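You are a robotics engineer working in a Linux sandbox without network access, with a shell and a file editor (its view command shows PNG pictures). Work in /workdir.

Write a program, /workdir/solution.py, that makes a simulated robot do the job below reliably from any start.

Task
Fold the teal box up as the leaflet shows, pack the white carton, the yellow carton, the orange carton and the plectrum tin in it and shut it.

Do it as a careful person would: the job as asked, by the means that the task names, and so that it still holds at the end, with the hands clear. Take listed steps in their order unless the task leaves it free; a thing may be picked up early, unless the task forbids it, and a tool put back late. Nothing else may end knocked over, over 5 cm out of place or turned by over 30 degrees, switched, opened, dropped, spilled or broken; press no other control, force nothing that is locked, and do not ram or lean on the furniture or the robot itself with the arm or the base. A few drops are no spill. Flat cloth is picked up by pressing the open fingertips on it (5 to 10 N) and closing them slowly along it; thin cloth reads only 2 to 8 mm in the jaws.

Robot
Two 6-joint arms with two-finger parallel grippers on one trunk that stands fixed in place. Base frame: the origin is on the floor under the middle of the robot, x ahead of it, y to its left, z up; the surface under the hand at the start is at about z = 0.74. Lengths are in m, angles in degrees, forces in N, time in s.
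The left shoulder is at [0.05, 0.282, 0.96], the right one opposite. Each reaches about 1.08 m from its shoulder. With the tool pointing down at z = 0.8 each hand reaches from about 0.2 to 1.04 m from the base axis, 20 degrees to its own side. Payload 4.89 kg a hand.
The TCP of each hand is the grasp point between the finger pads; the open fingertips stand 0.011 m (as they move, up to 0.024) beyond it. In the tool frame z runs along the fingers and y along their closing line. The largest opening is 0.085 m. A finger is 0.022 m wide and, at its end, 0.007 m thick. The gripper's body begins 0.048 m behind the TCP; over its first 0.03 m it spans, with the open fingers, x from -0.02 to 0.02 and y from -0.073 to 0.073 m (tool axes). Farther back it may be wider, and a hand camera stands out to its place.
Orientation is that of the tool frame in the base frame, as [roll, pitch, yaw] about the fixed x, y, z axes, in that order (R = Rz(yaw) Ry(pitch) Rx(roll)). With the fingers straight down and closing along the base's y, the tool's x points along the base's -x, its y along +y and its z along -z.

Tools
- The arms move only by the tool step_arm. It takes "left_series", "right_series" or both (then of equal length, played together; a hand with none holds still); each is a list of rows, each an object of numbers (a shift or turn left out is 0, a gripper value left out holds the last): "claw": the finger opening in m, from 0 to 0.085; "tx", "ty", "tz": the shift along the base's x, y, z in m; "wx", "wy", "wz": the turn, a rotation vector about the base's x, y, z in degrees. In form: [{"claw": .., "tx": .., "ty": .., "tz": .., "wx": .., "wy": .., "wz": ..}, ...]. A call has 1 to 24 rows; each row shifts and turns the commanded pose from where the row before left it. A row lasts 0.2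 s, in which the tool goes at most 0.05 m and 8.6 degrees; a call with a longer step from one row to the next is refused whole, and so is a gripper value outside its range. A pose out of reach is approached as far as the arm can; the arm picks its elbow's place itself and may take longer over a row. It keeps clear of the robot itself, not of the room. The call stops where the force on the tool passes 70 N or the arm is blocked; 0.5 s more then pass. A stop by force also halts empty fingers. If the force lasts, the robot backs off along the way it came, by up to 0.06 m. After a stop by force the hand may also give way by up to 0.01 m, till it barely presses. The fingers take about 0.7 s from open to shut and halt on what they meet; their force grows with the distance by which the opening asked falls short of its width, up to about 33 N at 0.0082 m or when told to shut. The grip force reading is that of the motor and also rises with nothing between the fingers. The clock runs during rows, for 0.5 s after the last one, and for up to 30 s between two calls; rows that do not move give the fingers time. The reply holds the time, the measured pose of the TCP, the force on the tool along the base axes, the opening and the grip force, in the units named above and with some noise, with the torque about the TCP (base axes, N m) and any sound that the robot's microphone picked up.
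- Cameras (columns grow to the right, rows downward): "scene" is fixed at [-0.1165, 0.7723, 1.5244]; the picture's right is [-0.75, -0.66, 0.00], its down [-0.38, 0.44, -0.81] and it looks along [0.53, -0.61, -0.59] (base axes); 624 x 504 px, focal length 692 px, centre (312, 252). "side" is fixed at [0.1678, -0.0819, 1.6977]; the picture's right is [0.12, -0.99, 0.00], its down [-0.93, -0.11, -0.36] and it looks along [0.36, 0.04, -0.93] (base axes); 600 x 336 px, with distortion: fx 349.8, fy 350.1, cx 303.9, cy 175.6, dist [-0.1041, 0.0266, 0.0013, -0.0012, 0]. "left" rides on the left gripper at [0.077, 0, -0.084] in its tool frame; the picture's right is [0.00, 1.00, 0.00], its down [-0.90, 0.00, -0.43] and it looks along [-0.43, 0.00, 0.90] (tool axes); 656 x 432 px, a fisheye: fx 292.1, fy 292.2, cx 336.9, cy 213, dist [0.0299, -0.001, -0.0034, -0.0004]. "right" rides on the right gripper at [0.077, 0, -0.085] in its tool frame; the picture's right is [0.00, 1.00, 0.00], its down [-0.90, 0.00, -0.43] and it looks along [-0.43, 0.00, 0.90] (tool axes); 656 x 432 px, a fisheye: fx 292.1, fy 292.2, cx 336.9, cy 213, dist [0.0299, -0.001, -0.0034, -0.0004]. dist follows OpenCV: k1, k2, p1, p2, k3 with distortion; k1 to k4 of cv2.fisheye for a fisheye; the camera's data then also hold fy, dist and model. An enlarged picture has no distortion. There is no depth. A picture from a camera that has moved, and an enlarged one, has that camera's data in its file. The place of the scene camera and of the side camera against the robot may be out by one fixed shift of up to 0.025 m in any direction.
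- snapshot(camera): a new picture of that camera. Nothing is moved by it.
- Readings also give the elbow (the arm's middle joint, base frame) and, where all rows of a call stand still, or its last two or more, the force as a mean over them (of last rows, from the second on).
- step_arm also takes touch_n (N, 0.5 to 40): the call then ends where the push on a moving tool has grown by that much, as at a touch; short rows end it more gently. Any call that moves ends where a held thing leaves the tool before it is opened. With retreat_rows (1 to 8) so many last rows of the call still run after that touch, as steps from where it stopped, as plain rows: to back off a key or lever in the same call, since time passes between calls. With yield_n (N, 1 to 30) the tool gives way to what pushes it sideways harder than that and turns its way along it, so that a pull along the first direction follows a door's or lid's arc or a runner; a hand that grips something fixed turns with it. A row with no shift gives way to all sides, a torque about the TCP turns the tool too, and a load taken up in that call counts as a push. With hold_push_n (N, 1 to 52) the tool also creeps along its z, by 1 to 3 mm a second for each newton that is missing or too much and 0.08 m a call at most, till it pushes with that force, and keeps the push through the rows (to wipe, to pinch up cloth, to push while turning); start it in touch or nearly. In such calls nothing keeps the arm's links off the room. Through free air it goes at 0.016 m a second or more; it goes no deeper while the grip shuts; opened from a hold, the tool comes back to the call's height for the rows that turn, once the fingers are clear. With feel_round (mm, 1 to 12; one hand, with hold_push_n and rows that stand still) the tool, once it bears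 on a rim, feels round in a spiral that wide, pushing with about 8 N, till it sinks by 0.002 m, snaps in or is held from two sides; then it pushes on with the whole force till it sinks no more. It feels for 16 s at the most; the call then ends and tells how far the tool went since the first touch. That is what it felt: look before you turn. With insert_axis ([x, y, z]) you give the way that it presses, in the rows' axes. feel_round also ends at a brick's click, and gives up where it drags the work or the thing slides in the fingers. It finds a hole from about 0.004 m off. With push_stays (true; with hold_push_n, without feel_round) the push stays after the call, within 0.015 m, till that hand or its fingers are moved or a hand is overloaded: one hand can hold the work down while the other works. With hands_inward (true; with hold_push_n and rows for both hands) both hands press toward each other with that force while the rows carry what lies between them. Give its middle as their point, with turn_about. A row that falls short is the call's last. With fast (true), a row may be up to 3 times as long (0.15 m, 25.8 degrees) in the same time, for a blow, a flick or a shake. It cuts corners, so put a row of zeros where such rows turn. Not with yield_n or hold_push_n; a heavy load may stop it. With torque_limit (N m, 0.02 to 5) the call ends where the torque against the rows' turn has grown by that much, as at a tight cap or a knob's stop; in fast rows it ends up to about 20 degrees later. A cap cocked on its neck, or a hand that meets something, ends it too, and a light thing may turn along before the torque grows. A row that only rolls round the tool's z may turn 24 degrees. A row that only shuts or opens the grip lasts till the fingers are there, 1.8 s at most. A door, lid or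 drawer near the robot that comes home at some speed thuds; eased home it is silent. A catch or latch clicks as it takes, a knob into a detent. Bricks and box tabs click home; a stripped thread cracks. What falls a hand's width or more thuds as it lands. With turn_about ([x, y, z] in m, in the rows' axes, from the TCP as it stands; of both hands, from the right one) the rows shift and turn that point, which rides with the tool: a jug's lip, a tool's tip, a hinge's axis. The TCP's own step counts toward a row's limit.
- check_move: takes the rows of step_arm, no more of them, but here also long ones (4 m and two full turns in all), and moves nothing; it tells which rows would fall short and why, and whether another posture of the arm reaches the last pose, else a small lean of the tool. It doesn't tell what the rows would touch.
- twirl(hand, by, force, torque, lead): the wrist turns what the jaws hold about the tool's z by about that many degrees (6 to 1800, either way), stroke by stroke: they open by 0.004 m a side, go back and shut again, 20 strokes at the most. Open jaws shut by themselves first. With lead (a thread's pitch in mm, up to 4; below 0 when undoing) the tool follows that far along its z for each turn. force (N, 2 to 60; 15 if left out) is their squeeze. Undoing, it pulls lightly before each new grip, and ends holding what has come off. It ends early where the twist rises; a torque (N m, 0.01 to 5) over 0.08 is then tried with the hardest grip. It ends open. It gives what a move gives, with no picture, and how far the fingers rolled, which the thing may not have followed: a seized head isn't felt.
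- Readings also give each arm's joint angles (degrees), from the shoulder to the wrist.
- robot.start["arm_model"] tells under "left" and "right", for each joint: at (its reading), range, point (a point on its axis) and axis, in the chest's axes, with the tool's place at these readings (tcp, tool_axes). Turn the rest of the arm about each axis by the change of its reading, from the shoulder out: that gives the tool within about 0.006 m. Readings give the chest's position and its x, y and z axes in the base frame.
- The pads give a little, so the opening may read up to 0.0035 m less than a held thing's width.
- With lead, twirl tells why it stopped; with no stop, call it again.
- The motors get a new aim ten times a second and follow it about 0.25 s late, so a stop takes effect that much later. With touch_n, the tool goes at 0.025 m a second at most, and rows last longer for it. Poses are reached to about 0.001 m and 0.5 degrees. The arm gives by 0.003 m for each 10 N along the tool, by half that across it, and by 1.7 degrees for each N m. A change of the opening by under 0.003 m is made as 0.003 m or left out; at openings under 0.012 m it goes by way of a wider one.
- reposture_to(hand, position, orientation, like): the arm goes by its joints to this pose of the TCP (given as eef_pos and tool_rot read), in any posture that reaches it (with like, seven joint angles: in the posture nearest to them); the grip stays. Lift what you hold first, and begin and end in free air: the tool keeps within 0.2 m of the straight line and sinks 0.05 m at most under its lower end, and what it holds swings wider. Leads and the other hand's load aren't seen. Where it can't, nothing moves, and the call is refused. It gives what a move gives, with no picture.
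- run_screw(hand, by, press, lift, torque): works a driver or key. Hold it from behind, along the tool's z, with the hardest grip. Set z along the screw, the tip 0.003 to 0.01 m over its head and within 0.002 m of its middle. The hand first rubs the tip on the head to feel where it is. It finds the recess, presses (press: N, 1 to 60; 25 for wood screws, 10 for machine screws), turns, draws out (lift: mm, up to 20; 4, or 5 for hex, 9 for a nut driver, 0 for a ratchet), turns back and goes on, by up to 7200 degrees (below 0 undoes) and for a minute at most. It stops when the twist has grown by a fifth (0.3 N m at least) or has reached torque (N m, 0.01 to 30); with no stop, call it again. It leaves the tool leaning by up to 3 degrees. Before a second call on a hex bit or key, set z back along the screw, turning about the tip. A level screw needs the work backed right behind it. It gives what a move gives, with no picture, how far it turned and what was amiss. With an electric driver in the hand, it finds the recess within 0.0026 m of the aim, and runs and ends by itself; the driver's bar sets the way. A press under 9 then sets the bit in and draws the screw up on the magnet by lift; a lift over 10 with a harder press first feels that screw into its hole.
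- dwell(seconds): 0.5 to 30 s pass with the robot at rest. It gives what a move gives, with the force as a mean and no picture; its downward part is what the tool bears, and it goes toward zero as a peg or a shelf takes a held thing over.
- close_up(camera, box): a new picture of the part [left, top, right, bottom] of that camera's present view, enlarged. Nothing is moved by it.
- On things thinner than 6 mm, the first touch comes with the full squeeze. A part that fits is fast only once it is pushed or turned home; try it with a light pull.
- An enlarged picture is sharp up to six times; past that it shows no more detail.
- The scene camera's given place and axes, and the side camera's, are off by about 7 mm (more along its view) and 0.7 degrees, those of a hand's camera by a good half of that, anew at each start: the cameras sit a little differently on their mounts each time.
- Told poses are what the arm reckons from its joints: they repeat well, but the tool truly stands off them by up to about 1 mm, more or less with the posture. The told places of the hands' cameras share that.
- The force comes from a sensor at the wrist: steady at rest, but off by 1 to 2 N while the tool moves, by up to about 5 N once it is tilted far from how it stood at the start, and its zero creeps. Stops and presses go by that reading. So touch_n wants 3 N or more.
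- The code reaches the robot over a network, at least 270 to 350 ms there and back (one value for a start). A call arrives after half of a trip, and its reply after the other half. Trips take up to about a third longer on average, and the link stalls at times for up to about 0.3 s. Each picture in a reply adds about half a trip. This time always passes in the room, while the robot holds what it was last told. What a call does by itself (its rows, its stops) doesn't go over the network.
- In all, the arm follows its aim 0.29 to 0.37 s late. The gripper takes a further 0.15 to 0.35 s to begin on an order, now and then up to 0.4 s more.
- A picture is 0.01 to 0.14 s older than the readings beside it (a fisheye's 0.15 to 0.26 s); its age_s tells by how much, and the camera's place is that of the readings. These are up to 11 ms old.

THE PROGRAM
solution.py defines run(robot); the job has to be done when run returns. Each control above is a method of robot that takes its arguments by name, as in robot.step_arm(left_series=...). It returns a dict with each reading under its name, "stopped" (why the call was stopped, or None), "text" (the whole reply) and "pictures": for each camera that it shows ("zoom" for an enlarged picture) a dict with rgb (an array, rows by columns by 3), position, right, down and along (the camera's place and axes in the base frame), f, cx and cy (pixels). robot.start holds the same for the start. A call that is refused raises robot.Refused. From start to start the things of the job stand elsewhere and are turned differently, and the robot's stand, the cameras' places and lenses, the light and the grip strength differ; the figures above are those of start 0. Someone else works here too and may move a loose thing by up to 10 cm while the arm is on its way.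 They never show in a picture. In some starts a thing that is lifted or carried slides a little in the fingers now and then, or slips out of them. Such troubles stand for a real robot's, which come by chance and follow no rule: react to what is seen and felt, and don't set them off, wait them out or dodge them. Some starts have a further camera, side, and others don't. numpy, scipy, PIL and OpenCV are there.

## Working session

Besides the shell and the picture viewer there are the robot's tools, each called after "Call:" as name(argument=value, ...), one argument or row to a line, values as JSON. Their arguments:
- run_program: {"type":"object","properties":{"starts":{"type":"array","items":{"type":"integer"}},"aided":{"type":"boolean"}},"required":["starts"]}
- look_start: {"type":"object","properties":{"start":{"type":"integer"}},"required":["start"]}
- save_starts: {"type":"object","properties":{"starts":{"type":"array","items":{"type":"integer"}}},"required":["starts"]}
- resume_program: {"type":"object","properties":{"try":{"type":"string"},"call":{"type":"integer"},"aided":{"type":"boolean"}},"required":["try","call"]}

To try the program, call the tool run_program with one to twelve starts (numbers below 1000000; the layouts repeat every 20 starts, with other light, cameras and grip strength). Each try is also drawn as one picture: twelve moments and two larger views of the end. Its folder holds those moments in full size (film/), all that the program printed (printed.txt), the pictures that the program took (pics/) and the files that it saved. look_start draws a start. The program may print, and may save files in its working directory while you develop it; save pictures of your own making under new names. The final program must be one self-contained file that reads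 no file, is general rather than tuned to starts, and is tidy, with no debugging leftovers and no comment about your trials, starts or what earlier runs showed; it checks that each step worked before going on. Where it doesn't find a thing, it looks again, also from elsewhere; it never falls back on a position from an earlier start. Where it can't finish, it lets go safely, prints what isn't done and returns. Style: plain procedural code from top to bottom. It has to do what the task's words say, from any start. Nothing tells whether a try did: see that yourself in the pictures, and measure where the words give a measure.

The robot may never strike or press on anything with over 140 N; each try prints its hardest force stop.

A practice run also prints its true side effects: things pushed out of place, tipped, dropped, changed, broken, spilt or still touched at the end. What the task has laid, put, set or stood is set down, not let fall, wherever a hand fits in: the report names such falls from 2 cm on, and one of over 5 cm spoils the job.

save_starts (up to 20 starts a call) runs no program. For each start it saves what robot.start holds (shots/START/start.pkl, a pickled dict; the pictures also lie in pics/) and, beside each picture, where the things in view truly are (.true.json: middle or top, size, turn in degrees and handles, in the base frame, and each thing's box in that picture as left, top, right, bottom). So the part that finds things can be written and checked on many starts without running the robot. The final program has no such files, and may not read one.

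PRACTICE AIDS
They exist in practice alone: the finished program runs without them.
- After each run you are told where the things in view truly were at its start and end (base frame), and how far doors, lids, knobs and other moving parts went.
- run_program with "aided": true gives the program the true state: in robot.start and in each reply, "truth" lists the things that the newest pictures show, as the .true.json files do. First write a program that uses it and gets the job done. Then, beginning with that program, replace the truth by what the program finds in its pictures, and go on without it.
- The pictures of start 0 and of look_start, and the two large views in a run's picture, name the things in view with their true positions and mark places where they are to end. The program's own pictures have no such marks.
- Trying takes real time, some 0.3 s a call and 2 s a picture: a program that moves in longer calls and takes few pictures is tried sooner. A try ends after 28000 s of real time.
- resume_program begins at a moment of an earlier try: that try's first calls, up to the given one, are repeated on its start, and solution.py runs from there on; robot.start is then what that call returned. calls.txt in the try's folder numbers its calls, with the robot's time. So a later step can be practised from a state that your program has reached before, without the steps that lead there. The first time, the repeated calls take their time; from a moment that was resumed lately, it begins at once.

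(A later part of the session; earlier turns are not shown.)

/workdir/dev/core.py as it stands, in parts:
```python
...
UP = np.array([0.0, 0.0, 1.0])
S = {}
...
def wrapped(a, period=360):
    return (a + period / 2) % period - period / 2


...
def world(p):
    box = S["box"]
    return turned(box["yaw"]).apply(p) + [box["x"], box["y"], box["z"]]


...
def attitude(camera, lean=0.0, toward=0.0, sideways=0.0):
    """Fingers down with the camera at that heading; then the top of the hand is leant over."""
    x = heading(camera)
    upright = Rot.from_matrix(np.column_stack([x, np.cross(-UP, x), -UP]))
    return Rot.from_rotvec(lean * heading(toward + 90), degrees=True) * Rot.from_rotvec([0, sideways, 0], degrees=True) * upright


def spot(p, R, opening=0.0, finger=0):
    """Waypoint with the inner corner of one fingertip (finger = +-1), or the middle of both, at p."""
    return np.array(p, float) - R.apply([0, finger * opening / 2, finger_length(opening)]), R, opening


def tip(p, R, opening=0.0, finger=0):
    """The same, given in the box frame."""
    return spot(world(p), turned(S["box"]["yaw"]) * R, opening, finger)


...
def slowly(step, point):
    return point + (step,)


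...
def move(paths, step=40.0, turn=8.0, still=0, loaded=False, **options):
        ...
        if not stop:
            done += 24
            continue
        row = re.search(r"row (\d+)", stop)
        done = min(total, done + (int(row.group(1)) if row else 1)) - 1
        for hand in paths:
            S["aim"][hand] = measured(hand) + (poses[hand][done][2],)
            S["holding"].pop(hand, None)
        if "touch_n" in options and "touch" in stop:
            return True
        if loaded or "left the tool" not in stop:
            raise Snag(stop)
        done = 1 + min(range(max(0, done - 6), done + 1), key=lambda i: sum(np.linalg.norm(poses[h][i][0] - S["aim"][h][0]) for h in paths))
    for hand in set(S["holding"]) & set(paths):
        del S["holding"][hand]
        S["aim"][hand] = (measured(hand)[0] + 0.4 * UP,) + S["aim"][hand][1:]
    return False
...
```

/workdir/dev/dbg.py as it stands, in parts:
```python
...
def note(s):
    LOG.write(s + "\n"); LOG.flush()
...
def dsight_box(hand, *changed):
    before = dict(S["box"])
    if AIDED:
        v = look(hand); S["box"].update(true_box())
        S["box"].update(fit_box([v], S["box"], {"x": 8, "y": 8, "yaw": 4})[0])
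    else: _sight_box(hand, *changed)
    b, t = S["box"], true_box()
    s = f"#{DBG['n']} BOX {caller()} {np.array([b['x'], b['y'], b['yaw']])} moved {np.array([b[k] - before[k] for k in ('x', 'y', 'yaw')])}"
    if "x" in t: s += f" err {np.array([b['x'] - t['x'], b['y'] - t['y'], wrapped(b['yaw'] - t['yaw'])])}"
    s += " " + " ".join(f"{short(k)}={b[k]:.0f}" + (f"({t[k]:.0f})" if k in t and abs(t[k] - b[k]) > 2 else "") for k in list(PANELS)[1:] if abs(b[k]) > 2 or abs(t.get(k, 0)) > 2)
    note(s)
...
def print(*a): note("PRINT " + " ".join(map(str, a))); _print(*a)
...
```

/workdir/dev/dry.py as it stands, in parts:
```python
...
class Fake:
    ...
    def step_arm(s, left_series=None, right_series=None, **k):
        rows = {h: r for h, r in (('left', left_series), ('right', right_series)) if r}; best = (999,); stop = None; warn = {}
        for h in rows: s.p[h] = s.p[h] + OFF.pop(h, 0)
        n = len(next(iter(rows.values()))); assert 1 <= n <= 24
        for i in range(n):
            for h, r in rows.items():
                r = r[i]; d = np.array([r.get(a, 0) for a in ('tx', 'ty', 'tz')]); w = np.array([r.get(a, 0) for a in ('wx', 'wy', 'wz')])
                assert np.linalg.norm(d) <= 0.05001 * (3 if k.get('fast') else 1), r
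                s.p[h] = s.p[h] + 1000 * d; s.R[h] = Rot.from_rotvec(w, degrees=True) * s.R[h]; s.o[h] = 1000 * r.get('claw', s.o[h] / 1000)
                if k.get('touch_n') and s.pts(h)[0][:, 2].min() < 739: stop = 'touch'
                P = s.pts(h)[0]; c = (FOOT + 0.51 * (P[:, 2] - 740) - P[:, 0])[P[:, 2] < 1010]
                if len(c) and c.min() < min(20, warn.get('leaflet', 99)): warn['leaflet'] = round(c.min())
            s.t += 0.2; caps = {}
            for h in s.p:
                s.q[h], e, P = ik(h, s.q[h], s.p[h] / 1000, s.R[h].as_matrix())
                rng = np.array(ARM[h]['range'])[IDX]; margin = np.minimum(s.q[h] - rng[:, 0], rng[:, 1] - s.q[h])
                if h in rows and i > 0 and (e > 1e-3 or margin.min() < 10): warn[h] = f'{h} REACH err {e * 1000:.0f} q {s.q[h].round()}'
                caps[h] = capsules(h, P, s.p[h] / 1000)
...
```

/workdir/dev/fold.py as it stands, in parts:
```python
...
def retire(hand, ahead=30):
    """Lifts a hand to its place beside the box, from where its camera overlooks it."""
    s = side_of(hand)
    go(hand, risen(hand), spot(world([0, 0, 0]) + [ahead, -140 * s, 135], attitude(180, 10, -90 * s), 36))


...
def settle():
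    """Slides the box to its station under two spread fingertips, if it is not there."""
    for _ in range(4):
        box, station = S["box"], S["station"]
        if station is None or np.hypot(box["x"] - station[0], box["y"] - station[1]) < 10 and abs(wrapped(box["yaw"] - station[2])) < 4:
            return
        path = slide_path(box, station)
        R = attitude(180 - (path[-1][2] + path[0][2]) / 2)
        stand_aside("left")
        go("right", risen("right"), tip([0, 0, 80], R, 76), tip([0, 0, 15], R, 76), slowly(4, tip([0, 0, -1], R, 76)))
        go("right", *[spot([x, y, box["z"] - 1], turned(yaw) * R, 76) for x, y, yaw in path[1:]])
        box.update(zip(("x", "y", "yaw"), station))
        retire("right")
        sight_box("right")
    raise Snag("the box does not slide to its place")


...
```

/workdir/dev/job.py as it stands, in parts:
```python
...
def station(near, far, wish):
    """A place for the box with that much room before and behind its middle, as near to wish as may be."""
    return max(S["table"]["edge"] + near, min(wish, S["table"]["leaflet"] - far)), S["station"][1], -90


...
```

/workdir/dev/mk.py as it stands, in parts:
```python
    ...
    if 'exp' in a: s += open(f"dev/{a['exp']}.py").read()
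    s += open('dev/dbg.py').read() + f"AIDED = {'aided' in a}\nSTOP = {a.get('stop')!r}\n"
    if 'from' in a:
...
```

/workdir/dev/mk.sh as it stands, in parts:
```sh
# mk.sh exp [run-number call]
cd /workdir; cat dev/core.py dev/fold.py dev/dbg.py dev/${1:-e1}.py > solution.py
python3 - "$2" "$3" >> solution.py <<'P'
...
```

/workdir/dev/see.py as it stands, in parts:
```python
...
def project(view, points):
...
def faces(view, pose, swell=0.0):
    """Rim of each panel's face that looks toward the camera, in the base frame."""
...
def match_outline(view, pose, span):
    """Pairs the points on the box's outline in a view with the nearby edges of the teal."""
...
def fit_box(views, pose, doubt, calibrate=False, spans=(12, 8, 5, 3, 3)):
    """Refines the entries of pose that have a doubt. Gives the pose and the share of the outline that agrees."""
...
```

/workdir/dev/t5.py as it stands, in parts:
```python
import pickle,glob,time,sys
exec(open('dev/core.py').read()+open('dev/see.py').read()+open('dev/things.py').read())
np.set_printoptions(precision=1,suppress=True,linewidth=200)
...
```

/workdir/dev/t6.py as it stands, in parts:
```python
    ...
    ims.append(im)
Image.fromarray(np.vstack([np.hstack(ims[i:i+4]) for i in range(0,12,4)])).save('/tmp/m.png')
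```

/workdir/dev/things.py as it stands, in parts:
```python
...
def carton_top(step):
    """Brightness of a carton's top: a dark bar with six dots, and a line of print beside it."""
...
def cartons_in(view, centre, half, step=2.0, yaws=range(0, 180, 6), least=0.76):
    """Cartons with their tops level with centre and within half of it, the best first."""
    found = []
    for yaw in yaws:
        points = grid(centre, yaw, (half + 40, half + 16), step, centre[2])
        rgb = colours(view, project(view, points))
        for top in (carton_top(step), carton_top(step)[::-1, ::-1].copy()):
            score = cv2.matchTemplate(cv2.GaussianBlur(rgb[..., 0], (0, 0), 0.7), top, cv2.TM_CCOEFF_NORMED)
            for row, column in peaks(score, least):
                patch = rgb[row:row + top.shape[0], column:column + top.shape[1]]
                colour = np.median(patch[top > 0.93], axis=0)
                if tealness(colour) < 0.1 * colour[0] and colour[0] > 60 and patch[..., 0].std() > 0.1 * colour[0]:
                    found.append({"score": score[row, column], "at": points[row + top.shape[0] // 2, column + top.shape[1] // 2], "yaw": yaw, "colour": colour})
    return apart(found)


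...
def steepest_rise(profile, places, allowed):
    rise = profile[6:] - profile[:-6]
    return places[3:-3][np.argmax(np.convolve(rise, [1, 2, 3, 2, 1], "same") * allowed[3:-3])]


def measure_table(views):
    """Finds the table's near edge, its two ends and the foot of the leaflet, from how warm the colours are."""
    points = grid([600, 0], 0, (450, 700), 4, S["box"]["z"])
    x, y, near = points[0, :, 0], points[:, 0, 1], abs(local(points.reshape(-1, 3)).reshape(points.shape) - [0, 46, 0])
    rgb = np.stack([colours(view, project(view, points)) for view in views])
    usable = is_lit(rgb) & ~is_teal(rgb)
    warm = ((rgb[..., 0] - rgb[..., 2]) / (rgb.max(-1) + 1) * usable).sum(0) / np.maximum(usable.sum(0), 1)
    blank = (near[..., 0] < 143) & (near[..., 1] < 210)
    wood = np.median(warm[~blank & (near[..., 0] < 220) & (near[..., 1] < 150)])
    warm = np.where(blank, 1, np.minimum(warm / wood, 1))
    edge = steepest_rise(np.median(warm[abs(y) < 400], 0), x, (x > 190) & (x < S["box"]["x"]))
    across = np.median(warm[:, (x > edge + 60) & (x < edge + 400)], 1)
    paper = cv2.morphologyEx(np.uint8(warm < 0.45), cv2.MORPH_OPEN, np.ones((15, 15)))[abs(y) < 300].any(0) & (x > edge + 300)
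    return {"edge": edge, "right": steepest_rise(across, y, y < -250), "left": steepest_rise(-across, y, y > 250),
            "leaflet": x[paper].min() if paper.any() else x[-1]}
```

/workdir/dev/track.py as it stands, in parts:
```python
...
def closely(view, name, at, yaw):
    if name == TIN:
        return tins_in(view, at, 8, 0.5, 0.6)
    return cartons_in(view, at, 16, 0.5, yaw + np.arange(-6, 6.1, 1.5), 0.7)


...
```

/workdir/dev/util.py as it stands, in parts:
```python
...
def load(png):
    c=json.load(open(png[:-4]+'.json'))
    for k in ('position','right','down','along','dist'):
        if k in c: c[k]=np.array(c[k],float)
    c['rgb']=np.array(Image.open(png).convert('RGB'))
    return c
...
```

Call:
run_program(
  starts=[20],
  aided=true,
)

```text
start 20: the program ran to its end; ended at 117 s after 68 calls; force stops 0; side effects: none; picture: runs/038_start20/film.png
truly, at the start (base frame, m): teal box middle [0.498, 0.055, 0.742], turned -99.0 degrees; white carton middle [0.418, 0.225, 0.75], turned 33.0 degrees; teal box inside top [0.5, 0.055, 0.743], turned -99.0 degrees; yellow carton middle [0.521, 0.242, 0.75], turned -2.0 degrees; orange carton middle [0.574, -0.253, 0.75], turned 80.0 degrees; plectrum tin middle [0.453, -0.338, 0.748], turned 120.0 degrees; teal box left lid wing middle [0.673, 0.132, 0.742], turned to 0.0 degrees (shut 90.0, open 0.0); teal box left back ear middle [0.596, 0.155, 0.742], turned to 0.0 degrees (shut 90.0, open 0.0); teal box left side middle [0.516, 0.168, 0.742], turned to -0.0 degrees (shut 90.0, open 0.0); teal box right back ear middle [0.56, -0.07, 0.742], turned to 0.0 degrees (shut 90.0, open 0.0); teal box right lid wing middle [0.641, -0.072, 0.742], turned to 0.0 degrees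 (shut 90.0, open 0.0); teal box lid middle [0.654, 0.03, 0.742], turned to 0.0 degrees (shut 90.0, open 0.0); teal box back wall middle [0.579, 0.043, 0.742], turned to 0.0 degrees (shut 90.0, open 0.0); teal box left front ear middle [0.433, 0.181, 0.742], turned to -0.0 degrees (shut 90.0, open 0.0); teal box lid flap middle [0.726, 0.019, 0.741], turned to 0.0 degrees (shut 90.0, open 0.0); teal box right side middle [0.48, -0.057, 0.742], turned to -0.0 degrees (shut 90.0, open 0.0)
truly, at the end (base frame, m): teal box middle [0.499, 0.056, 0.742], turned -99.0 degrees; white carton middle [0.418, 0.225, 0.75], turned 33.0 degrees; teal box inside top [0.5, 0.055, 0.743], turned -99.0 degrees; yellow carton middle [0.521, 0.242, 0.75], turned -2.0 degrees; orange carton middle [0.574, -0.253, 0.75], turned 80.0 degrees; plectrum tin middle [0.453, -0.338, 0.748], turned 120.0 degrees; teal box left front ear middle [0.433, 0.182, 0.742], turned to 0.0 degrees (shut 90.0, open 0.0); teal box right side middle [0.481, -0.057, 0.742], turned to 0.0 degrees (shut 90.0, open 0.0); teal box left side middle [0.517, 0.168, 0.742], turned to 0.0 degrees (shut 90.0, open 0.0); teal box right back ear middle [0.561, -0.07, 0.742], turned to 0.0 degrees (shut 90.0, open 0.0); teal box right front ear middle [0.397, -0.044, 0.742], turned to 0.0 degrees (shut 90.0, open 0.0); teal box left back ear middle [0.597, 0.155, 0.742], turned to 0.0 degrees (shut 90.0, open 0.0); teal box right lid wing middle [0.641, -0.072, 0.741], turned to 0.0 degrees (shut 90.0, open 0.0); teal box front wall middle [0.418, 0.069, 0.742], turned to 0.0 degrees (shut 90.0, open 0.0); teal box wall top middle [0.392, 0.073, 0.742], turned to 0.0 degrees (shut 90.0, open 0.0); teal box left lid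 wing middle [0.674, 0.132, 0.741], turned to 0.0 degrees (shut 90.0, open 0.0)
truly, parts that move: teal box left lid wing turns from 90 (shut) to 0 (open) degrees: 0 at the start, 0 to 0 on the way, 0 at the end; teal box left back ear turns from 90 (shut) to 0 (open) degrees: 0 at the start, 0 to 0 on the way, 0 at the end; teal box left side turns from 90 (shut) to 0 (open) degrees: -0 at the start, -0 to -0 on the way, 0 at the end; teal box right back ear turns from 90 (shut) to 0 (open) degrees: 0 at the start, 0 to 0 on the way, 0 at the end; teal box right lid wing turns from 90 (shut) to 0 (open) degrees: 0 at the start, 0 to 0 on the way, 0 at the end; teal box lid turns from 90 (shut) to 0 (open) degrees: 0 at the start, 0 to 0 on the way, 0 at the end; teal box back wall turns from 90 (shut) to 0 (open) degrees: 0 at the start, 0 to 0 on the way, -0 at the end; teal box left front ear turns from 90 (shut) to 0 (open) degrees: -0 at the start, -0 to -0 on the way, 0 at the end
Trying again to find the blank and the things to pack: stopped in row 9 (right hand): the force on the tool changed by as much as was asked; the commanded pose now lies on the row's line, as far along as the tool got
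Trying again to find the blank and the things to pack: stopped in row 9 (right hand): the force on the tool changed by as much as was asked; the commanded pose now lies on the row's line, as far along as the tool got
Trying again to find the blank and the things to pack: stopped in row 10 (right hand): the force on the tool changed by as much as was asked; the commanded pose now lies on the row's line, as far along as the tool got
Trying again to find the blank and the things to pack: stopped in row 9 (right hand): the force on the tool changed by as much as was asked; the commanded pose now lies on the row's line, as far along as the tool got
The job is not done: could not find the blank and the things to pack
```

```bash
cd /workdir; sed -i 's/if "touch_n" in options and "touch" in stop:/if "as much as was asked" in stop:/' dev/core.py; sed -i "s/stop = 'touch'/stop = 'as much as was asked'/" dev/dry.py; grep -E "STOP" runs/038*/log.txt | cut -c1-120; python3 dev/mk.py aided
```

```text
#15 t=23.9 survey<insist r [1.2 0.5 4.8] err [0. 0. 0.] F [0.1 0.  0.5] o 0.0 STOP stopped in row 9 (right hand): the fo
#32 t=53.3 survey<insist r [0.9 1.1 4.7] err [0. 0. 0.] F [0.5 0.1 0.4] o 0.0 STOP stopped in row 9 (right hand): the fo
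#49 t=82.5 survey<insist r [-0.7  0.4  5.1] err [0. 0. 0.] F [-0.8  0.2  1.1] o 0.0 STOP stopped in row 10 (right hand):
#66 t=111.8 survey<insist r [ 0.5 -0.1  4.9] err [0. 0. 0.] F [-0.8 -0.   1.1] o 0.0 STOP stopped in row 9 (right hand):
```

Call:
run_program(
  starts=[20],
  aided=true,
)

```text
start 20: the program ran to its end; ended at 297 s after 150 calls; force stops 0; side effects: none; picture: runs/039_start20/film.png
truly, at the start (base frame, m): teal box middle [0.498, 0.055, 0.742], turned -99.0 degrees; white carton middle [0.418, 0.225, 0.75], turned 33.0 degrees; teal box inside top [0.5, 0.055, 0.743], turned -99.0 degrees; yellow carton middle [0.521, 0.242, 0.75], turned -2.0 degrees; orange carton middle [0.574, -0.253, 0.75], turned 80.0 degrees; plectrum tin middle [0.453, -0.338, 0.748], turned 120.0 degrees; teal box left lid wing middle [0.673, 0.132, 0.742], turned to 0.0 degrees (shut 90.0, open 0.0); teal box left back ear middle [0.596, 0.155, 0.742], turned to 0.0 degrees (shut 90.0, open 0.0); teal box left side middle [0.516, 0.168, 0.742], turned to -0.0 degrees (shut 90.0, open 0.0); teal box right back ear middle [0.56, -0.07, 0.742], turned to 0.0 degrees (shut 90.0, open 0.0); teal box right lid wing middle [0.641, -0.072, 0.742], turned to 0.0 degrees (shut 90.0, open 0.0); teal box lid middle [0.654, 0.03, 0.742], turned to 0.0 degrees (shut 90.0, open 0.0); teal box back wall middle [0.579, 0.043, 0.742], turned to 0.0 degrees (shut 90.0, open 0.0); teal box left front ear middle [0.433, 0.181, 0.742], turned to -0.0 degrees (shut 90.0, open 0.0); teal box lid flap middle [0.726, 0.019, 0.741], turned to 0.0 degrees (shut 90.0, open 0.0); teal box right side middle [0.48, -0.057, 0.742], turned to -0.0 degrees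 (shut 90.0, open 0.0)
truly, at the end (base frame, m): teal box middle [0.522, -0.001, 0.742], turned -95.0 degrees; white carton middle [0.378, 0.258, 0.75], turned 0.0 degrees; teal box inside top [0.524, -0.002, 0.743], turned -95.0 degrees; yellow carton middle [0.521, 0.242, 0.75], turned -2.0 degrees; orange carton middle [0.574, -0.253, 0.75], turned 80.0 degrees; plectrum tin middle [0.453, -0.338, 0.748], turned 120.0 degrees; teal box right side middle [0.514, -0.102, 0.762], turned to 65.2 degrees (shut 90.0, open 0.0); teal box left side middle [0.53, 0.093, 0.764], turned to 81.2 degrees (shut 90.0, open 0.0); teal box left front ear middle [0.446, 0.096, 0.764], turned to 9.6 degrees (shut 90.0, open 0.0); teal box right back ear middle [0.594, -0.108, 0.762], turned to 1.0 degrees (shut 90.0, open 0.0); teal box right front ear middle [0.43, -0.095, 0.762], turned to -0.7 degrees (shut 90.0, open 0.0); teal box left back ear middle [0.611, 0.087, 0.764], turned to -1.3 degrees (shut 90.0, open 0.0); teal box right lid wing middle [0.674, -0.118, 0.742], turned to 0.0 degrees (shut 90.0, open 0.0); teal box left lid wing middle [0.691, 0.088, 0.742], turned to 0.0 degrees (shut 90.0, open 0.0); teal box front wall middle [0.441, 0.005, 0.741], turned to 0.0 degrees (shut 90.0, open 0.0); teal box wall top middle [0.415, 0.008, 0.742], turned to 0.6 degrees (shut 90.0, open 0.0)
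truly, parts that move: teal box left lid wing turns from 90 (shut) to 0 (open) degrees: 0 at the start, 0 to 0 on the way, 0 at the end; teal box left back ear turns from 90 (shut) to 0 (open) degrees: 0 at the start, -13.2 to 0 on the way, -1.3 at the end; teal box left side turns from 90 (shut) to 0 (open) degrees: -0 at the start, -0 to 140.8 on the way, 81.2 at the end; teal box right back ear turns from 90 (shut) to 0 (open) degrees: 0 at the start, -13.4 to 1 on the way, 1 at the end; teal box right lid wing turns from 90 (shut) to 0 (open) degrees: 0 at the start, 0 to 0 on the way, 0 at the end; teal box lid turns from 90 (shut) to 0 (open) degrees: 0 at the start, 0 to 0 on the way, 0 at the end; teal box back wall turns from 90 (shut) to 0 (open) degrees: 0 at the start, 0 to 2 on the way, -0 at the end; teal box left front ear turns from 90 (shut) to 0 (open) degrees: -0 at the start, -13.2 to 22.5 on the way, 9.6 at the end
Trying again to fold the left front ear: the left front ear stands at 10 degrees only
Trying again to fold the left front ear: the box does not slide to its place
Trying again to fold the left front ear: the box does not slide to its place
Trying again to fold the left front ear: the box does not slide to its place
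The job is not done: could not fold the left front ear
```

```bash
cd /workdir; cut -c1-200 runs/039*/log.txt | sed -n 4,95p | grep -v -E "retire<|stand_aside<"
```

```text
#5 t=7.7 look_round<survey l [-188.9  130.1  344.9] err [ 1.1  0.1 -0.1] F [ 0.2  0.1 -0.4] o 0.0 r [190.8 129.9 345.4] err [ 0.8 -0.   0.4] F [-0.1 -0.2 -0.3] o 0.0 
#8 t=13.8 look_round<survey l [-105.1    6.6  215.7] err [-0.3  0.4  0.7] F [ 0.6  0.  -0.4] o 0.0 r [112.8  44.5 215.2] err [1.  0.1 0.2] F [-0.2  0.4 -0.2] o 0.0 
#11 t=18.5 look_round<survey l [-137.9  -39.9  189.4] err [-0.6  0.3 -0.6] F [-0.   0.2 -0.3] o 0.0 r [159.3  12.6 189.6] err [ 1.2  0.7 -0.4] F [-0.2 -0.2  1. ] o 0.0 
#14 t=23.2 survey<insist r [ 0.6  0.2 14.6] err [ 0.6  0.2 -0.4] F [ 0.  -0.1  0. ] o 0.0 
#15 t=25.9 survey<insist r [0.8 0.4 4.9] err [0. 0. 0.] F [-0.3  0.4  0.4] o 0.0 STOP stopped in row 9 (right hand): the force on the tool changed by as much as was asked; the commanded pose now l 
#16 t=28.4 survey<insist r [154.2   4.6 189.8] err [ 0.3 -0.6 -0.2] F [-0.5 -0.3  0.5] o 0.0 
z 739.9 table {'edge': np.float64(287.99999999999994), 'right': np.float64(-644.0), 'left': np.float64(572.0), 'leaflet': np.float64(812.0)} fix {'left': array([-2.9,  4.6, -4.4, -0. ,  0.2, -0.1]), '
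== 2 move the white carton aside
#20 t=39.2 pick_up<move_aside l [-154.9 -106.4   54.7] err [-1.2 -0.3 -0.3] F [ 0.5 -0.3  0. ] o 47.9 
#21 THING sight_thing white carton local [-155.4 -104.8   20. ] yaw 33 moved 3.5 err [ 2.   0.2 -0.1] 0 tilt 0
#22 t=41.6 pick_up<move_aside l [-156.1 -104.4   54.6] err [-0.8  0.5 -0.4] F [ 0.4 -0.  -0.4] o 47.9 
#23 THING sight_thing white carton local [-155.1 -105.2   20. ] yaw 33 moved 0.5 err [ 1.6 -0.1 -0.1] 0 tilt 0
#24 t=43.9 pick_up<move_aside l [-156.  -105.2   54.6] err [-1.  -0.  -0.4] F [ 0.2 -0.2 -0.7] o 47.9 
#25 t=46.9 pick_up<move_aside l [-156.1 -105.4    7.6] err [-1.1 -0.1 -0.4] F [ 0.2 -0.7 -0.4] o 47.9 
#26 t=48.4 pick_up<move_aside l [-156.1 -105.3    7.4] err [-0.9 -0.1 -0.8] F [ 0.6 -0.3 -0.6] o 31.7 
#27 t=50.0 pick_up<move_aside l [-155.8 -105.1   38.3] err [-0.6  0.1  0.1] F [ 0.5 -0.1 -1.6] o 31.7 
#28 t=52.2 put_down<move_aside l [-180.1 -148.5   37.3] err [-0.5  0.8 -0.9] F [ 0.7 -0.3 -1.4] o 31.7 
#29 THING sight_held white carton local [-179.8 -147.4   49.3] yaw 180 score 0.73 off [ 1.  -0.5 12. ] err [ 2.8 -0.  -0.7] 0 tilt 0
#30 t=54.0 put_down<move_aside l [-181.2 -150.6   37.9] err [-1.3 -0.2 -0.3] F [ 0.4 -0.1 -1.2] o 31.7 
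#31 t=57.2 put_down<move_aside l [-181.2 -149.5    7.5] err [0. 0. 0.] F [ 0.4 -0.1  0.2] o 31.7 STOP stopped in row 12 (left hand): the force on the tool changed by as much as was asked; the commande
#32 t=59.2 let_go<put_down l [-181.2 -149.5    8.5] err [0. 0. 0.] F [ 0.5 -0.5 -0. ] o 40.3 
#33 t=60.7 let_go<put_down l [-180.5 -150.1   33.3] err [ 0.7 -0.6 -0.2] F [ 0.5  0.2 -0.8] o 40.3 
#34 t=62.5 put_down<move_aside l [-178.6 -149.6   74.9] err [ 0.9 -0.5 -0.1] F [-0.   0.2 -0.9] o 40.3 
#35 THING sight_thing white carton local [-181.  -149.4   20. ] yaw 0 moved 1.5 err [ 2.  -0.5 -0.1] 0 tilt 0
== 3 fold the right side
#37 t=69.5 settle<hold r [-0.8  0.   3.5] err [-0.8  0.   3.9] F [ 0.8 -1.5 10.5] o 77.8 
#38 t=71.4 settle<hold r [49.6 30.3  3.4] err [-1.2  0.5  3.8] F [-3.1 -1.3  6.2] o 77.8 
#40 BOX settle<hold [515.8  13.7 -93. ] moved [-4.2 13.7 -3. ] err [-0.2 -0.3 -0. ] 
#42 t=79.5 settle<hold r [-0.4  0.1  3.5] err [-0.4  0.1  3.9] F [ 0.9 -2.6 11. ] o 77.8 
#43 t=80.9 settle<hold r [11.4  6.3  3.3] err [-1.9  1.4  3.7] F [-3.2 -2.1  8.8] o 77.8 
#45 BOX settle<hold [520.3   3.7 -91. ] moved [ 0.3  3.7 -1. ] err [ 0.3 -0.3  0. ] 
#47 t=89.9 press_on<hold l [-38.9  -1.1   7. ] err [ 1.2 -1.  -0.2] F [0.3 0.4 0. ] o 60.5 
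#48 t=92.5 press_on<hold l [-38.9  -1.3   5.8] err [ 1.7 -1.3 -2.4] F [-5.3 -1.9 23.9] o 64.8 
#49 BOX hold<fold_side [520.5   3.5 -91. ] moved [ 0.2 -0.3 -0. ] err [ 0.5 -0.5 -0. ] 
#50 t=94.9 prise<crease r [125.1  -0.2   8.4] err [-0.6 -0.1  0.3] F [-0.4  0.1  0.5] o 35.6 | hold [-6.2 -3.1 30.4] 
#51 t=96.7 prise<crease r [125.3  -0.5   4.4] err [0. 0. 0.] F [0.1 0.3 0.5] o 35.6 | hold [-6.2 -2.6 30. ] STOP stopped in row 5 (right hand): the force on the tool changed by as much as was asked; t
#52 t=98.7 prise<crease r [116.4   0.7   4.5] err [4.4 0.8 0.5] F [13.1 -3.2  3.4] o 38.5 | hold [-6.7 -2.6 29.9] 
#53 t=101.4 prise<crease r [104.5   0.9  33.8] err [3.6 1.  1.9] F [12.2  0.3  7. ] o 38.5 | hold [-6.8 -2.5 30. ] 
#54 t=103.0 prise<crease r [126.    0.2  31.2] err [0.3 0.3 0.2] F [0.1 0.4 0.5] o 35.6 | hold [-6.8 -2.8 30.6] 
#56 t=112.1 bend<crease r [48.8  0.4 25. ] err [1.9 0.4 2.3] F [ 6.3 -0.8  7.1] o 36.7 | hold [-6.1 -2.5 29.9] 
#57 t=114.5 bend<crease r [110.4   0.6  77.8] err [ 0.7  0.6 -0.3] F [-1.  -0.2  0.2] o 35.6 | hold [-5.9 -2.4 29.9] 
#59 BOX confirm<fold_side [521.    3.5 -91. ] moved [ 0.5  0.  -0. ] err [ 1.   0.5 -0. ] RS=81
== 4 fold the left side
#62 t=127.1 press_on<hold r [40.6  1.5  7.1] err [ 0.6  1.5 -0.1] F [-0.8 -0.9  3.8] o 60.1 
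#63 t=129.1 press_on<hold r [40.3  1.9  6.4] err [-0.1  1.9 -1.8] F [ 3.4 -2.  23.6] o 64.4 
#64 BOX hold<fold_side [521.2   3.2 -91.1] moved [ 0.2 -0.4 -0.1] err [ 1.2  0.2 -0.1] RS=81
#65 t=131.4 prise<crease l [-125.8   -0.4    8.1] err [-0.  -0.3 -0.1] F [ 0.5  0.4 -0.4] o 36.4 | hold [ 4.4 -2.8 29.3] 
#66 t=133.2 prise<crease l [-125.3   -0.5    4.1] err [0. 0. 0.] F [-0.   0.4 -0.9] o 36.4 | hold [ 4.6 -2.2 29. ] STOP stopped in row 5 (left hand): the force on the tool changed by as much as was as
#67 t=135.2 prise<crease l [-116.7    1.     4. ] err [-4.5  1.1  0.4] F [-12.3   0.4   1.7] o 38.9 | hold [ 5.  -2.3 28.8] 
#68 t=137.9 prise<crease l [-105.6    0.9   32.8] err [-4.6  0.9  1.3] F [-10.8  -1.1   4.4] o 38.9 | hold [ 4.9 -2.1 28.8] 
#69 t=139.5 prise<crease l [-126.7    0.8   30.8] err [-0.9  0.8 -0.3] F [ 0.2  0.1 -0.4] o 36.4 | hold [ 5.3 -2.2 29. ] 
#71 t=148.7 bend<crease l [-49.    0.9  24.9] err [-2.   1.   2.1] F [-5.2 -2.1  5.8] o 37.4 | hold [ 4.7 -2.1 28.7] 
#72 t=151.0 bend<crease l [-110.9    0.8   78.1] err [-1.1  0.8 -0.1] F [ 0.1  0.4 -1. ] o 36.4 | hold [ 2.2 -1.9 28.9] 
#74 BOX confirm<fold_side [519.9  -3.  -89.3] moved [-1.3 -6.1  1.8] err [-1.1 -6.   1.7] LS=81 RS=81
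== 5 fold the left front ear
#76 BOX hold<fold_ear [524.2  -5.  -91.2] moved [ 4.2 -2.  -1.9] err [ 3.2 -8.  -0.2] LS=81 RS=81
#77 t=157.5 fold_ear<insist l [-152.6  -91.5   11.7] err [-1.1  0.4 -0.9] F [ 0.3 -0.2 -0.1] o 60.5 | hold [ 1.9 -2.4 31.2] 
#78 t=162.9 fold_ear<insist l [-100.7  -21.9   15. ] err [-1.3 -2.   0.9] F [ -5.6 -10.3   5.9] o 66.2 | hold [10.3  9.4 26.7] 
#79 t=165.7 fold_ear<insist l [-94.3 -79.2  74.8] err [-0.8  0.7 -0.4] F [ 0.2 -0.3 -0.5] o 60.8 | hold [ 7.   6.4 27.1] 
#81 BOX confirm<fold_ear [550.4 -14.9 -98.4] moved [ 26.2 -10.   -7.2] err [ 1.4 -0.9 -0.4] LS=81 LFE=10 RS=65
PRINT Trying again to fold the left front ear: the left front ear stands at 10 degrees only
#86 t=180.5 settle<hold r [-0.9 -0.2  3.3] err [-0.9 -0.2  3.7] F [ 1.  -0.7  9.5] o 77.8 
#87 t=182.1 settle<hold r [-11.  -30.1   3.2] err [-0.7  2.1  3.6] F [1.4 4.1 8.7] o 77.8 
#89 BOX settle<hold [523.4  -1.8 -95.4] moved [ 3.4 -1.8 -5.4] err [ 0.4  0.2 -0.4] LS=81 LFE=10 RS=65
#91 t=189.6 settle<hold r [-1.  -0.5  3.4] err [-1.  -0.6  3.7] F [ 0.7 -2.5 10.8] o 78.1 
#92 t=191.0 settle<hold r [-1.8 -2.9  3.4] err [-0.4  0.6  3.8] F [1.8 1.2 8.4] o 77.8 
#94 BOX settle<hold [523.4  -1.6 -95.3] moved [ 3.4 -1.6 -5.3] err [ 0.4  0.4 -0.3] LS=81 LFE=10 RS=65
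#96 t=198.5 settle<hold r [-1.  -0.5  3.3] err [-1.  -0.5  3.6] F [ 1.2 -2.5 10.9] o 78.1 
#97 t=199.9 settle<hold r [-1.6 -3.   3.3] err [-0.4  0.5  3.6] F [ 1.7  0.4 11.4] o 78.1 
#99 BOX settle<hold [523.4  -1.4 -95.3] moved [ 3.4 -1.4 -5.3] err [ 0.4  0.6 -0.3] LS=81 LFE=10 RS=65
#101 t=207.4 settle<hold r [-0.8 -0.8  3.3] err [-0.8 -0.8  3.7] F [ 0.9 -2.7 10.1] o 77.8 
#102 t=208.8 settle<hold r [-1.9 -2.6  3.4] err [-0.8  0.8  3.7] F [ 0.8  0.6 12. ] o 78.1 
```

```bash
cd /workdir; cat > dev/vw.py <<'E'
import pickle,glob,time,sys
from PIL import Image
exec(''.join(open(f'/workdir/dev/{n}.py').read() for n in ('core','see','things','track','fold','job')))
np.set_printoptions(precision=1,suppress=True,linewidth=200)
def views_of(run):
    out=[]
    for d in sorted(glob.glob(f'/workdir/runs/{run}*')):
        try: f=open(d+'/views.pkl','rb')
        except FileNotFoundError: continue
        while True:
            try: out.append(dict(pickle.load(f),run=d.split('/')[-1]))
            except EOFError: break
    return out
def draw(r,pose=None,matches=False,scale=1):
    S['fix']=r['fix']; v=r['view']; im=cv2.resize(v['rgb'],None,fx=scale,fy=scale,interpolation=cv2.INTER_CUBIC).copy()
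    if pose:
        for rim in faces(v,pose).values(): cv2.polylines(im,[np.int32(16*((project(v,rim)+.5)*scale-.5))],True,(255,0,0),1,cv2.LINE_AA,4)
        if matches:
            for p in match_outline(v,pose,matches)[2]: cv2.circle(im,tuple(np.int32(16*((p+.5)*scale-.5))),24,(255,255,0),-1,cv2.LINE_AA,4)
    cv2.putText(im,f"{r['run'][:3]}#{r['n']} {r['where']}",(5,15),0,.5,(255,255,0),1)
    return im
def sheet(ims,cols,w=None):
    if w: ims=[cv2.resize(i,(w,i.shape[0]*w//i.shape[1]),interpolation=cv2.INTER_AREA) for i in ims]
    ims=ims+[ims[0]*0]*(-len(ims)%cols)
    Image.fromarray(np.vstack([np.hstack(ims[i:i+cols]) for i in range(0,len(ims),cols)])).save('/tmp/m.png')
if __name__=='__main__' and len(sys.argv)>2 and sys.argv[0].endswith('vw.py'):
    R={r['n']:r for r in views_of(sys.argv[1])}
    o=dict((a.split('=')+[1])[:2] for a in sys.argv[2:] if not a.isdigit())
    sheet([draw(R[int(n)],None if 'plain' in o else {**R[int(n)]['box'],**(R[int(n)]['true'] if 'true' in o else {})},int(o.get('m',0))) for n in sys.argv[2:] if n.isdigit()],int(o.get('c',3)),int(o.get('w',0)))
E
python3 dev/vw.py 039 29 59 64 74 76 81 true m=12
```

```text
(no output)
```

View /tmp/m.png

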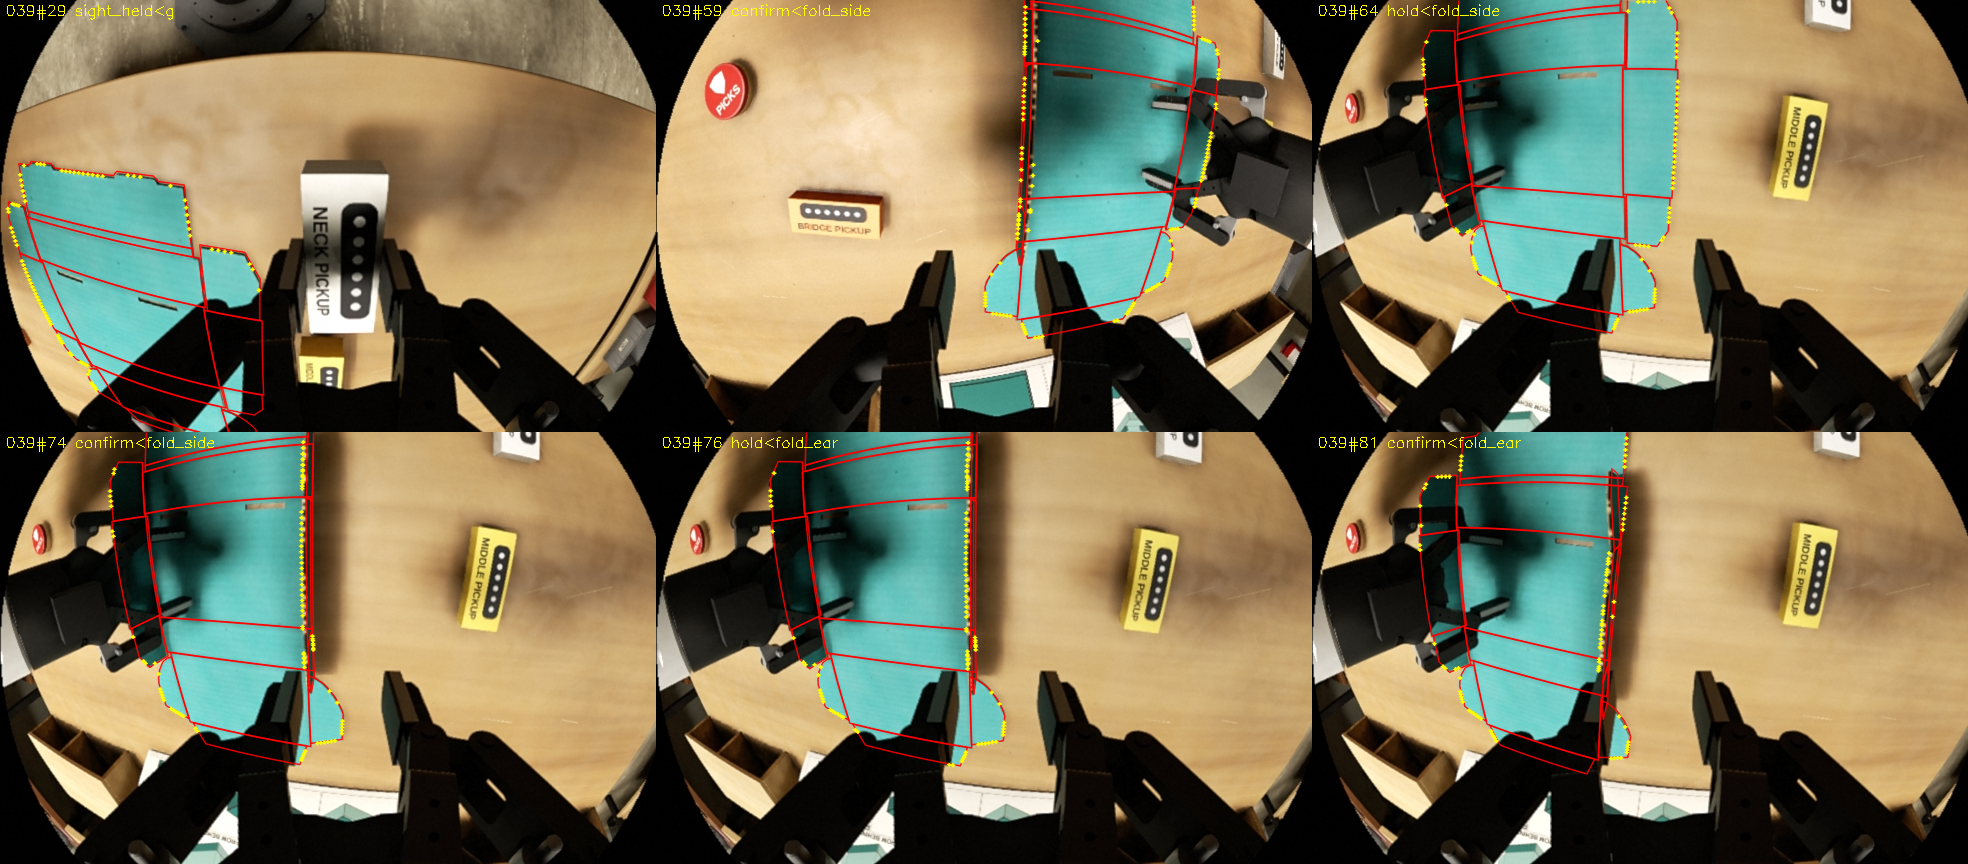

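```bash
cd /workdir; python3 - <<'P'
s=open('dev/things.py').read()
s=s.replace('''        for top in (carton_top(step), carton_top(step)[::-1, ::-1].copy()):
            score = cv2.matchTemplate(cv2.GaussianBlur(rgb[..., 0], (0, 0), 0.7), top, cv2.TM_CCOEFF_NORMED)''','''        red = cv2.GaussianBlur(rgb[..., 0], (0, 0), 0.7)
        light = cv2.morphologyEx(red, cv2.MORPH_CLOSE, np.ones((int(18 / step) | 1, 1)))
        for top in (carton_top(step), carton_top(step)[::-1, ::-1].copy()):
            score = cv2.matchTemplate((red + 5) / (light + 5), top, cv2.TM_CCOEFF_NORMED)''')
open('dev/things.py','w').write(s)
s=open('dev/fold.py').read()
s=s.replace("spot(world([0, 0, 0]) + [ahead, -140 * s, 135], attitude(180, 10, -90 * s), 36))","spot(world([0, 0, 0]) + [ahead, -150 * s, 160], attitude(-90 * s, 20, -90 * s), 60))")
s=s.replace("slowly(4, tip([0, 0, -1], R, 76)))","slowly(4, tip([0, 0, -5], R, 76)))").replace('spot([x, y, box["z"] - 1], turned','spot([x, y, box["z"] - 5], turned')
s=s.replace("< 10 and abs(wrapped(box[\"yaw\"] - station[2])) < 4:","< 10 and abs(wrapped(box[\"yaw\"] - station[2])) < 5:")
open('dev/fold.py','w').write(s)
s=open('dev/dbg.py').read()
s=s.replace('''        S["box"].update(fit_box([v], S["box"], {"x": 8, "y": 8, "yaw": 4})[0])''','''        p = fit_box([v], S["box"], {"x": 8, "y": 8, "yaw": 4}, spans=(4, 3, 3))[0]
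        d = np.array([p[k] - S["box"][k] for k in ("x", "y", "yaw")])
        if np.hypot(*d[:2]) < 2.5 and abs(d[2]) < 1: S["box"].update(p)
        else: note(f"   fit off {d}")''')
open('dev/dbg.py','w').write(s)
P
python3 dev/t5.py | cut -c1-140; python3 - <<'P'
import sys; sys.argv=['x']; exec(open('/workdir/dev/vw.py').read())
r=[r for r in views_of('039') if r['n']==29][0]; S['fix']=r['fix']
f=closely(r['view'],'white carton',r['tips']+12*UP,0)[0]; print(f['score'],f['at']-1000*np.array(r['truth']['white carton']['centre']))
P
python3 dev/mk.py final; for a in "240 710 -50 97" "390 860 50 -120"; do echo "== $a"; python3 dev/dry.py 9 $a | cut -c1-150 | awk '{k=$NF $(NF-2)} k!=p{print} {p=k}' | head -24; done; python3 dev/mk.py aided
```

```text
20 [287, -644, 572, 812] y:0.93/1 o:0.93/12 w:0.91/1 | p:0.98/1 | 0.85 [ 1. -1.  0.]
21 [387, -644, 572, 884] o:0.96/1 w:0.94/1 y:0.94/13 | p:0.99/1 | 0.88 [-0.5  0.5  0. ]
22 [287, -636, 568, 760] y:0.96/13 o:0.95/2 w:0.94/13 | p:0.99/1 | 0.91 [ 2.  -0.5  0. ]
23 [387, -544, 672, 876] y:0.97/2 o:0.96/0 w:0.93/10 | p:0.98/0 | 0.84 [-0.5 -0.5  0. ]
24 [283, -548, 676, 788] o:0.96/1 y:0.95/2 w:0.94/2 | p:0.98/0 | 0.8 [1.5 1.  0. ]
25 [239, -564, 672, 748] w:0.93/1 y:0.93/14 o:0.92/14 X0.81@470,286 | p:0.98/1 | 0.87 [1. 0. 0.]
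27 [335, -684, 524, 820] w:0.94/1 o:0.93/12 y:0.93/2 | p:0.98/0 | 0.87 [1.  0.5 0. ]
29 [235, -584, 624, 736] w:0.96/1 y:0.95/12 o:0.92/12 | p:0.97/1 | 0.88 [-0.5 -0.5  0. ]
31 [387, -640, 624, 900] w:0.95/1 o:0.93/2 y:0.92/0 | p:0.97/1 | 0.89 [1.5 0.5 0. ]
32 [239, -560, 672, 756] y:0.95/1 o:0.92/1 X0.91@364,381 | p:1.00/0 | 0.85 [1. 1. 0.]
35 [335, -536, 436, 860] y:0.95/4 o:0.92/13 | p:0.99/1 | 0.81 [1. 1. 0.]
38 [239, -640, 576, 732] y:0.97/1 o:0.93/11 w:0.92/0 | p:0.97/0 | 0.88 [2.  0.5 0. ]
0.9058375 [ 2.8 -0.   9.3]
== 240 710 -50 97
The box is folded, packed and shut.
calls 245 time 664
== 390 860 50 -120
The box is folded, packed and shut.
calls 227 time 614
```

```bash
cd /workdir; python3 - <<'P'
s=open('dev/things.py').read()
s=s.replace('''    across = np.median(warm[:, (x > edge + 60) & (x < edge + 400)], 1)''','''    across = np.percentile(warm[:, (x > edge + 60) & (x < edge + 400)], 80, 1) * (abs(y) < 670)''')
s=s.replace('''"right": steepest_rise(across, y, y < -250), "left": steepest_rise(-across, y, y > 250),''','''"right": y[(across < 0.85) & (y < 0)].max(), "left": y[(across < 0.85) & (y > 0)].min(),''')
open('dev/things.py','w').write(s)
P
python3 dev/t5.py | cut -c1-70;  python3 dev/mk.py aided
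```

```text
20 [287, -672, 576, 812] y:0.93/1 o:0.93/12 w:0.91/1 | p:0.98/1 | 0.85
21 [387, -672, 572, 884] o:0.96/1 w:0.94/1 y:0.94/13 | p:0.99/1 | 0.88
22 [287, -672, 572, 760] y:0.96/13 o:0.95/2 w:0.94/13 | p:0.99/1 | 0.9
23 [387, -672, 672, 876] y:0.97/2 o:0.96/0 w:0.93/10 | p:0.98/0 | 0.84
24 [283, -672, 672, 788] o:0.96/1 y:0.95/2 w:0.94/2 | p:0.98/0 | 0.8 [
25 [239, -620, 672, 748] w:0.93/1 y:0.93/14 o:0.92/14 X0.81@470,286 | 
27 [335, -672, 528, 820] w:0.94/1 o:0.93/12 y:0.93/2 | p:0.98/0 | 0.87
29 [235, -672, 624, 736] w:0.96/1 y:0.95/12 o:0.92/12 | p:0.97/1 | 0.8
31 [387, -672, 628, 900] w:0.95/1 o:0.93/2 y:0.92/0 | p:0.97/1 | 0.89 
32 [239, -604, 668, 756] y:0.95/1 o:0.92/1 X0.91@364,381 | p:1.00/0 | 
35 [335, -672, 672, 860] y:0.95/4 w:0.93/4 o:0.92/13 | p:0.99/1 | 0.81
38 [239, -396, 580, 732] y:0.97/1 o:0.93/11 w:0.92/0 | p:0.97/0 | 0.88
```

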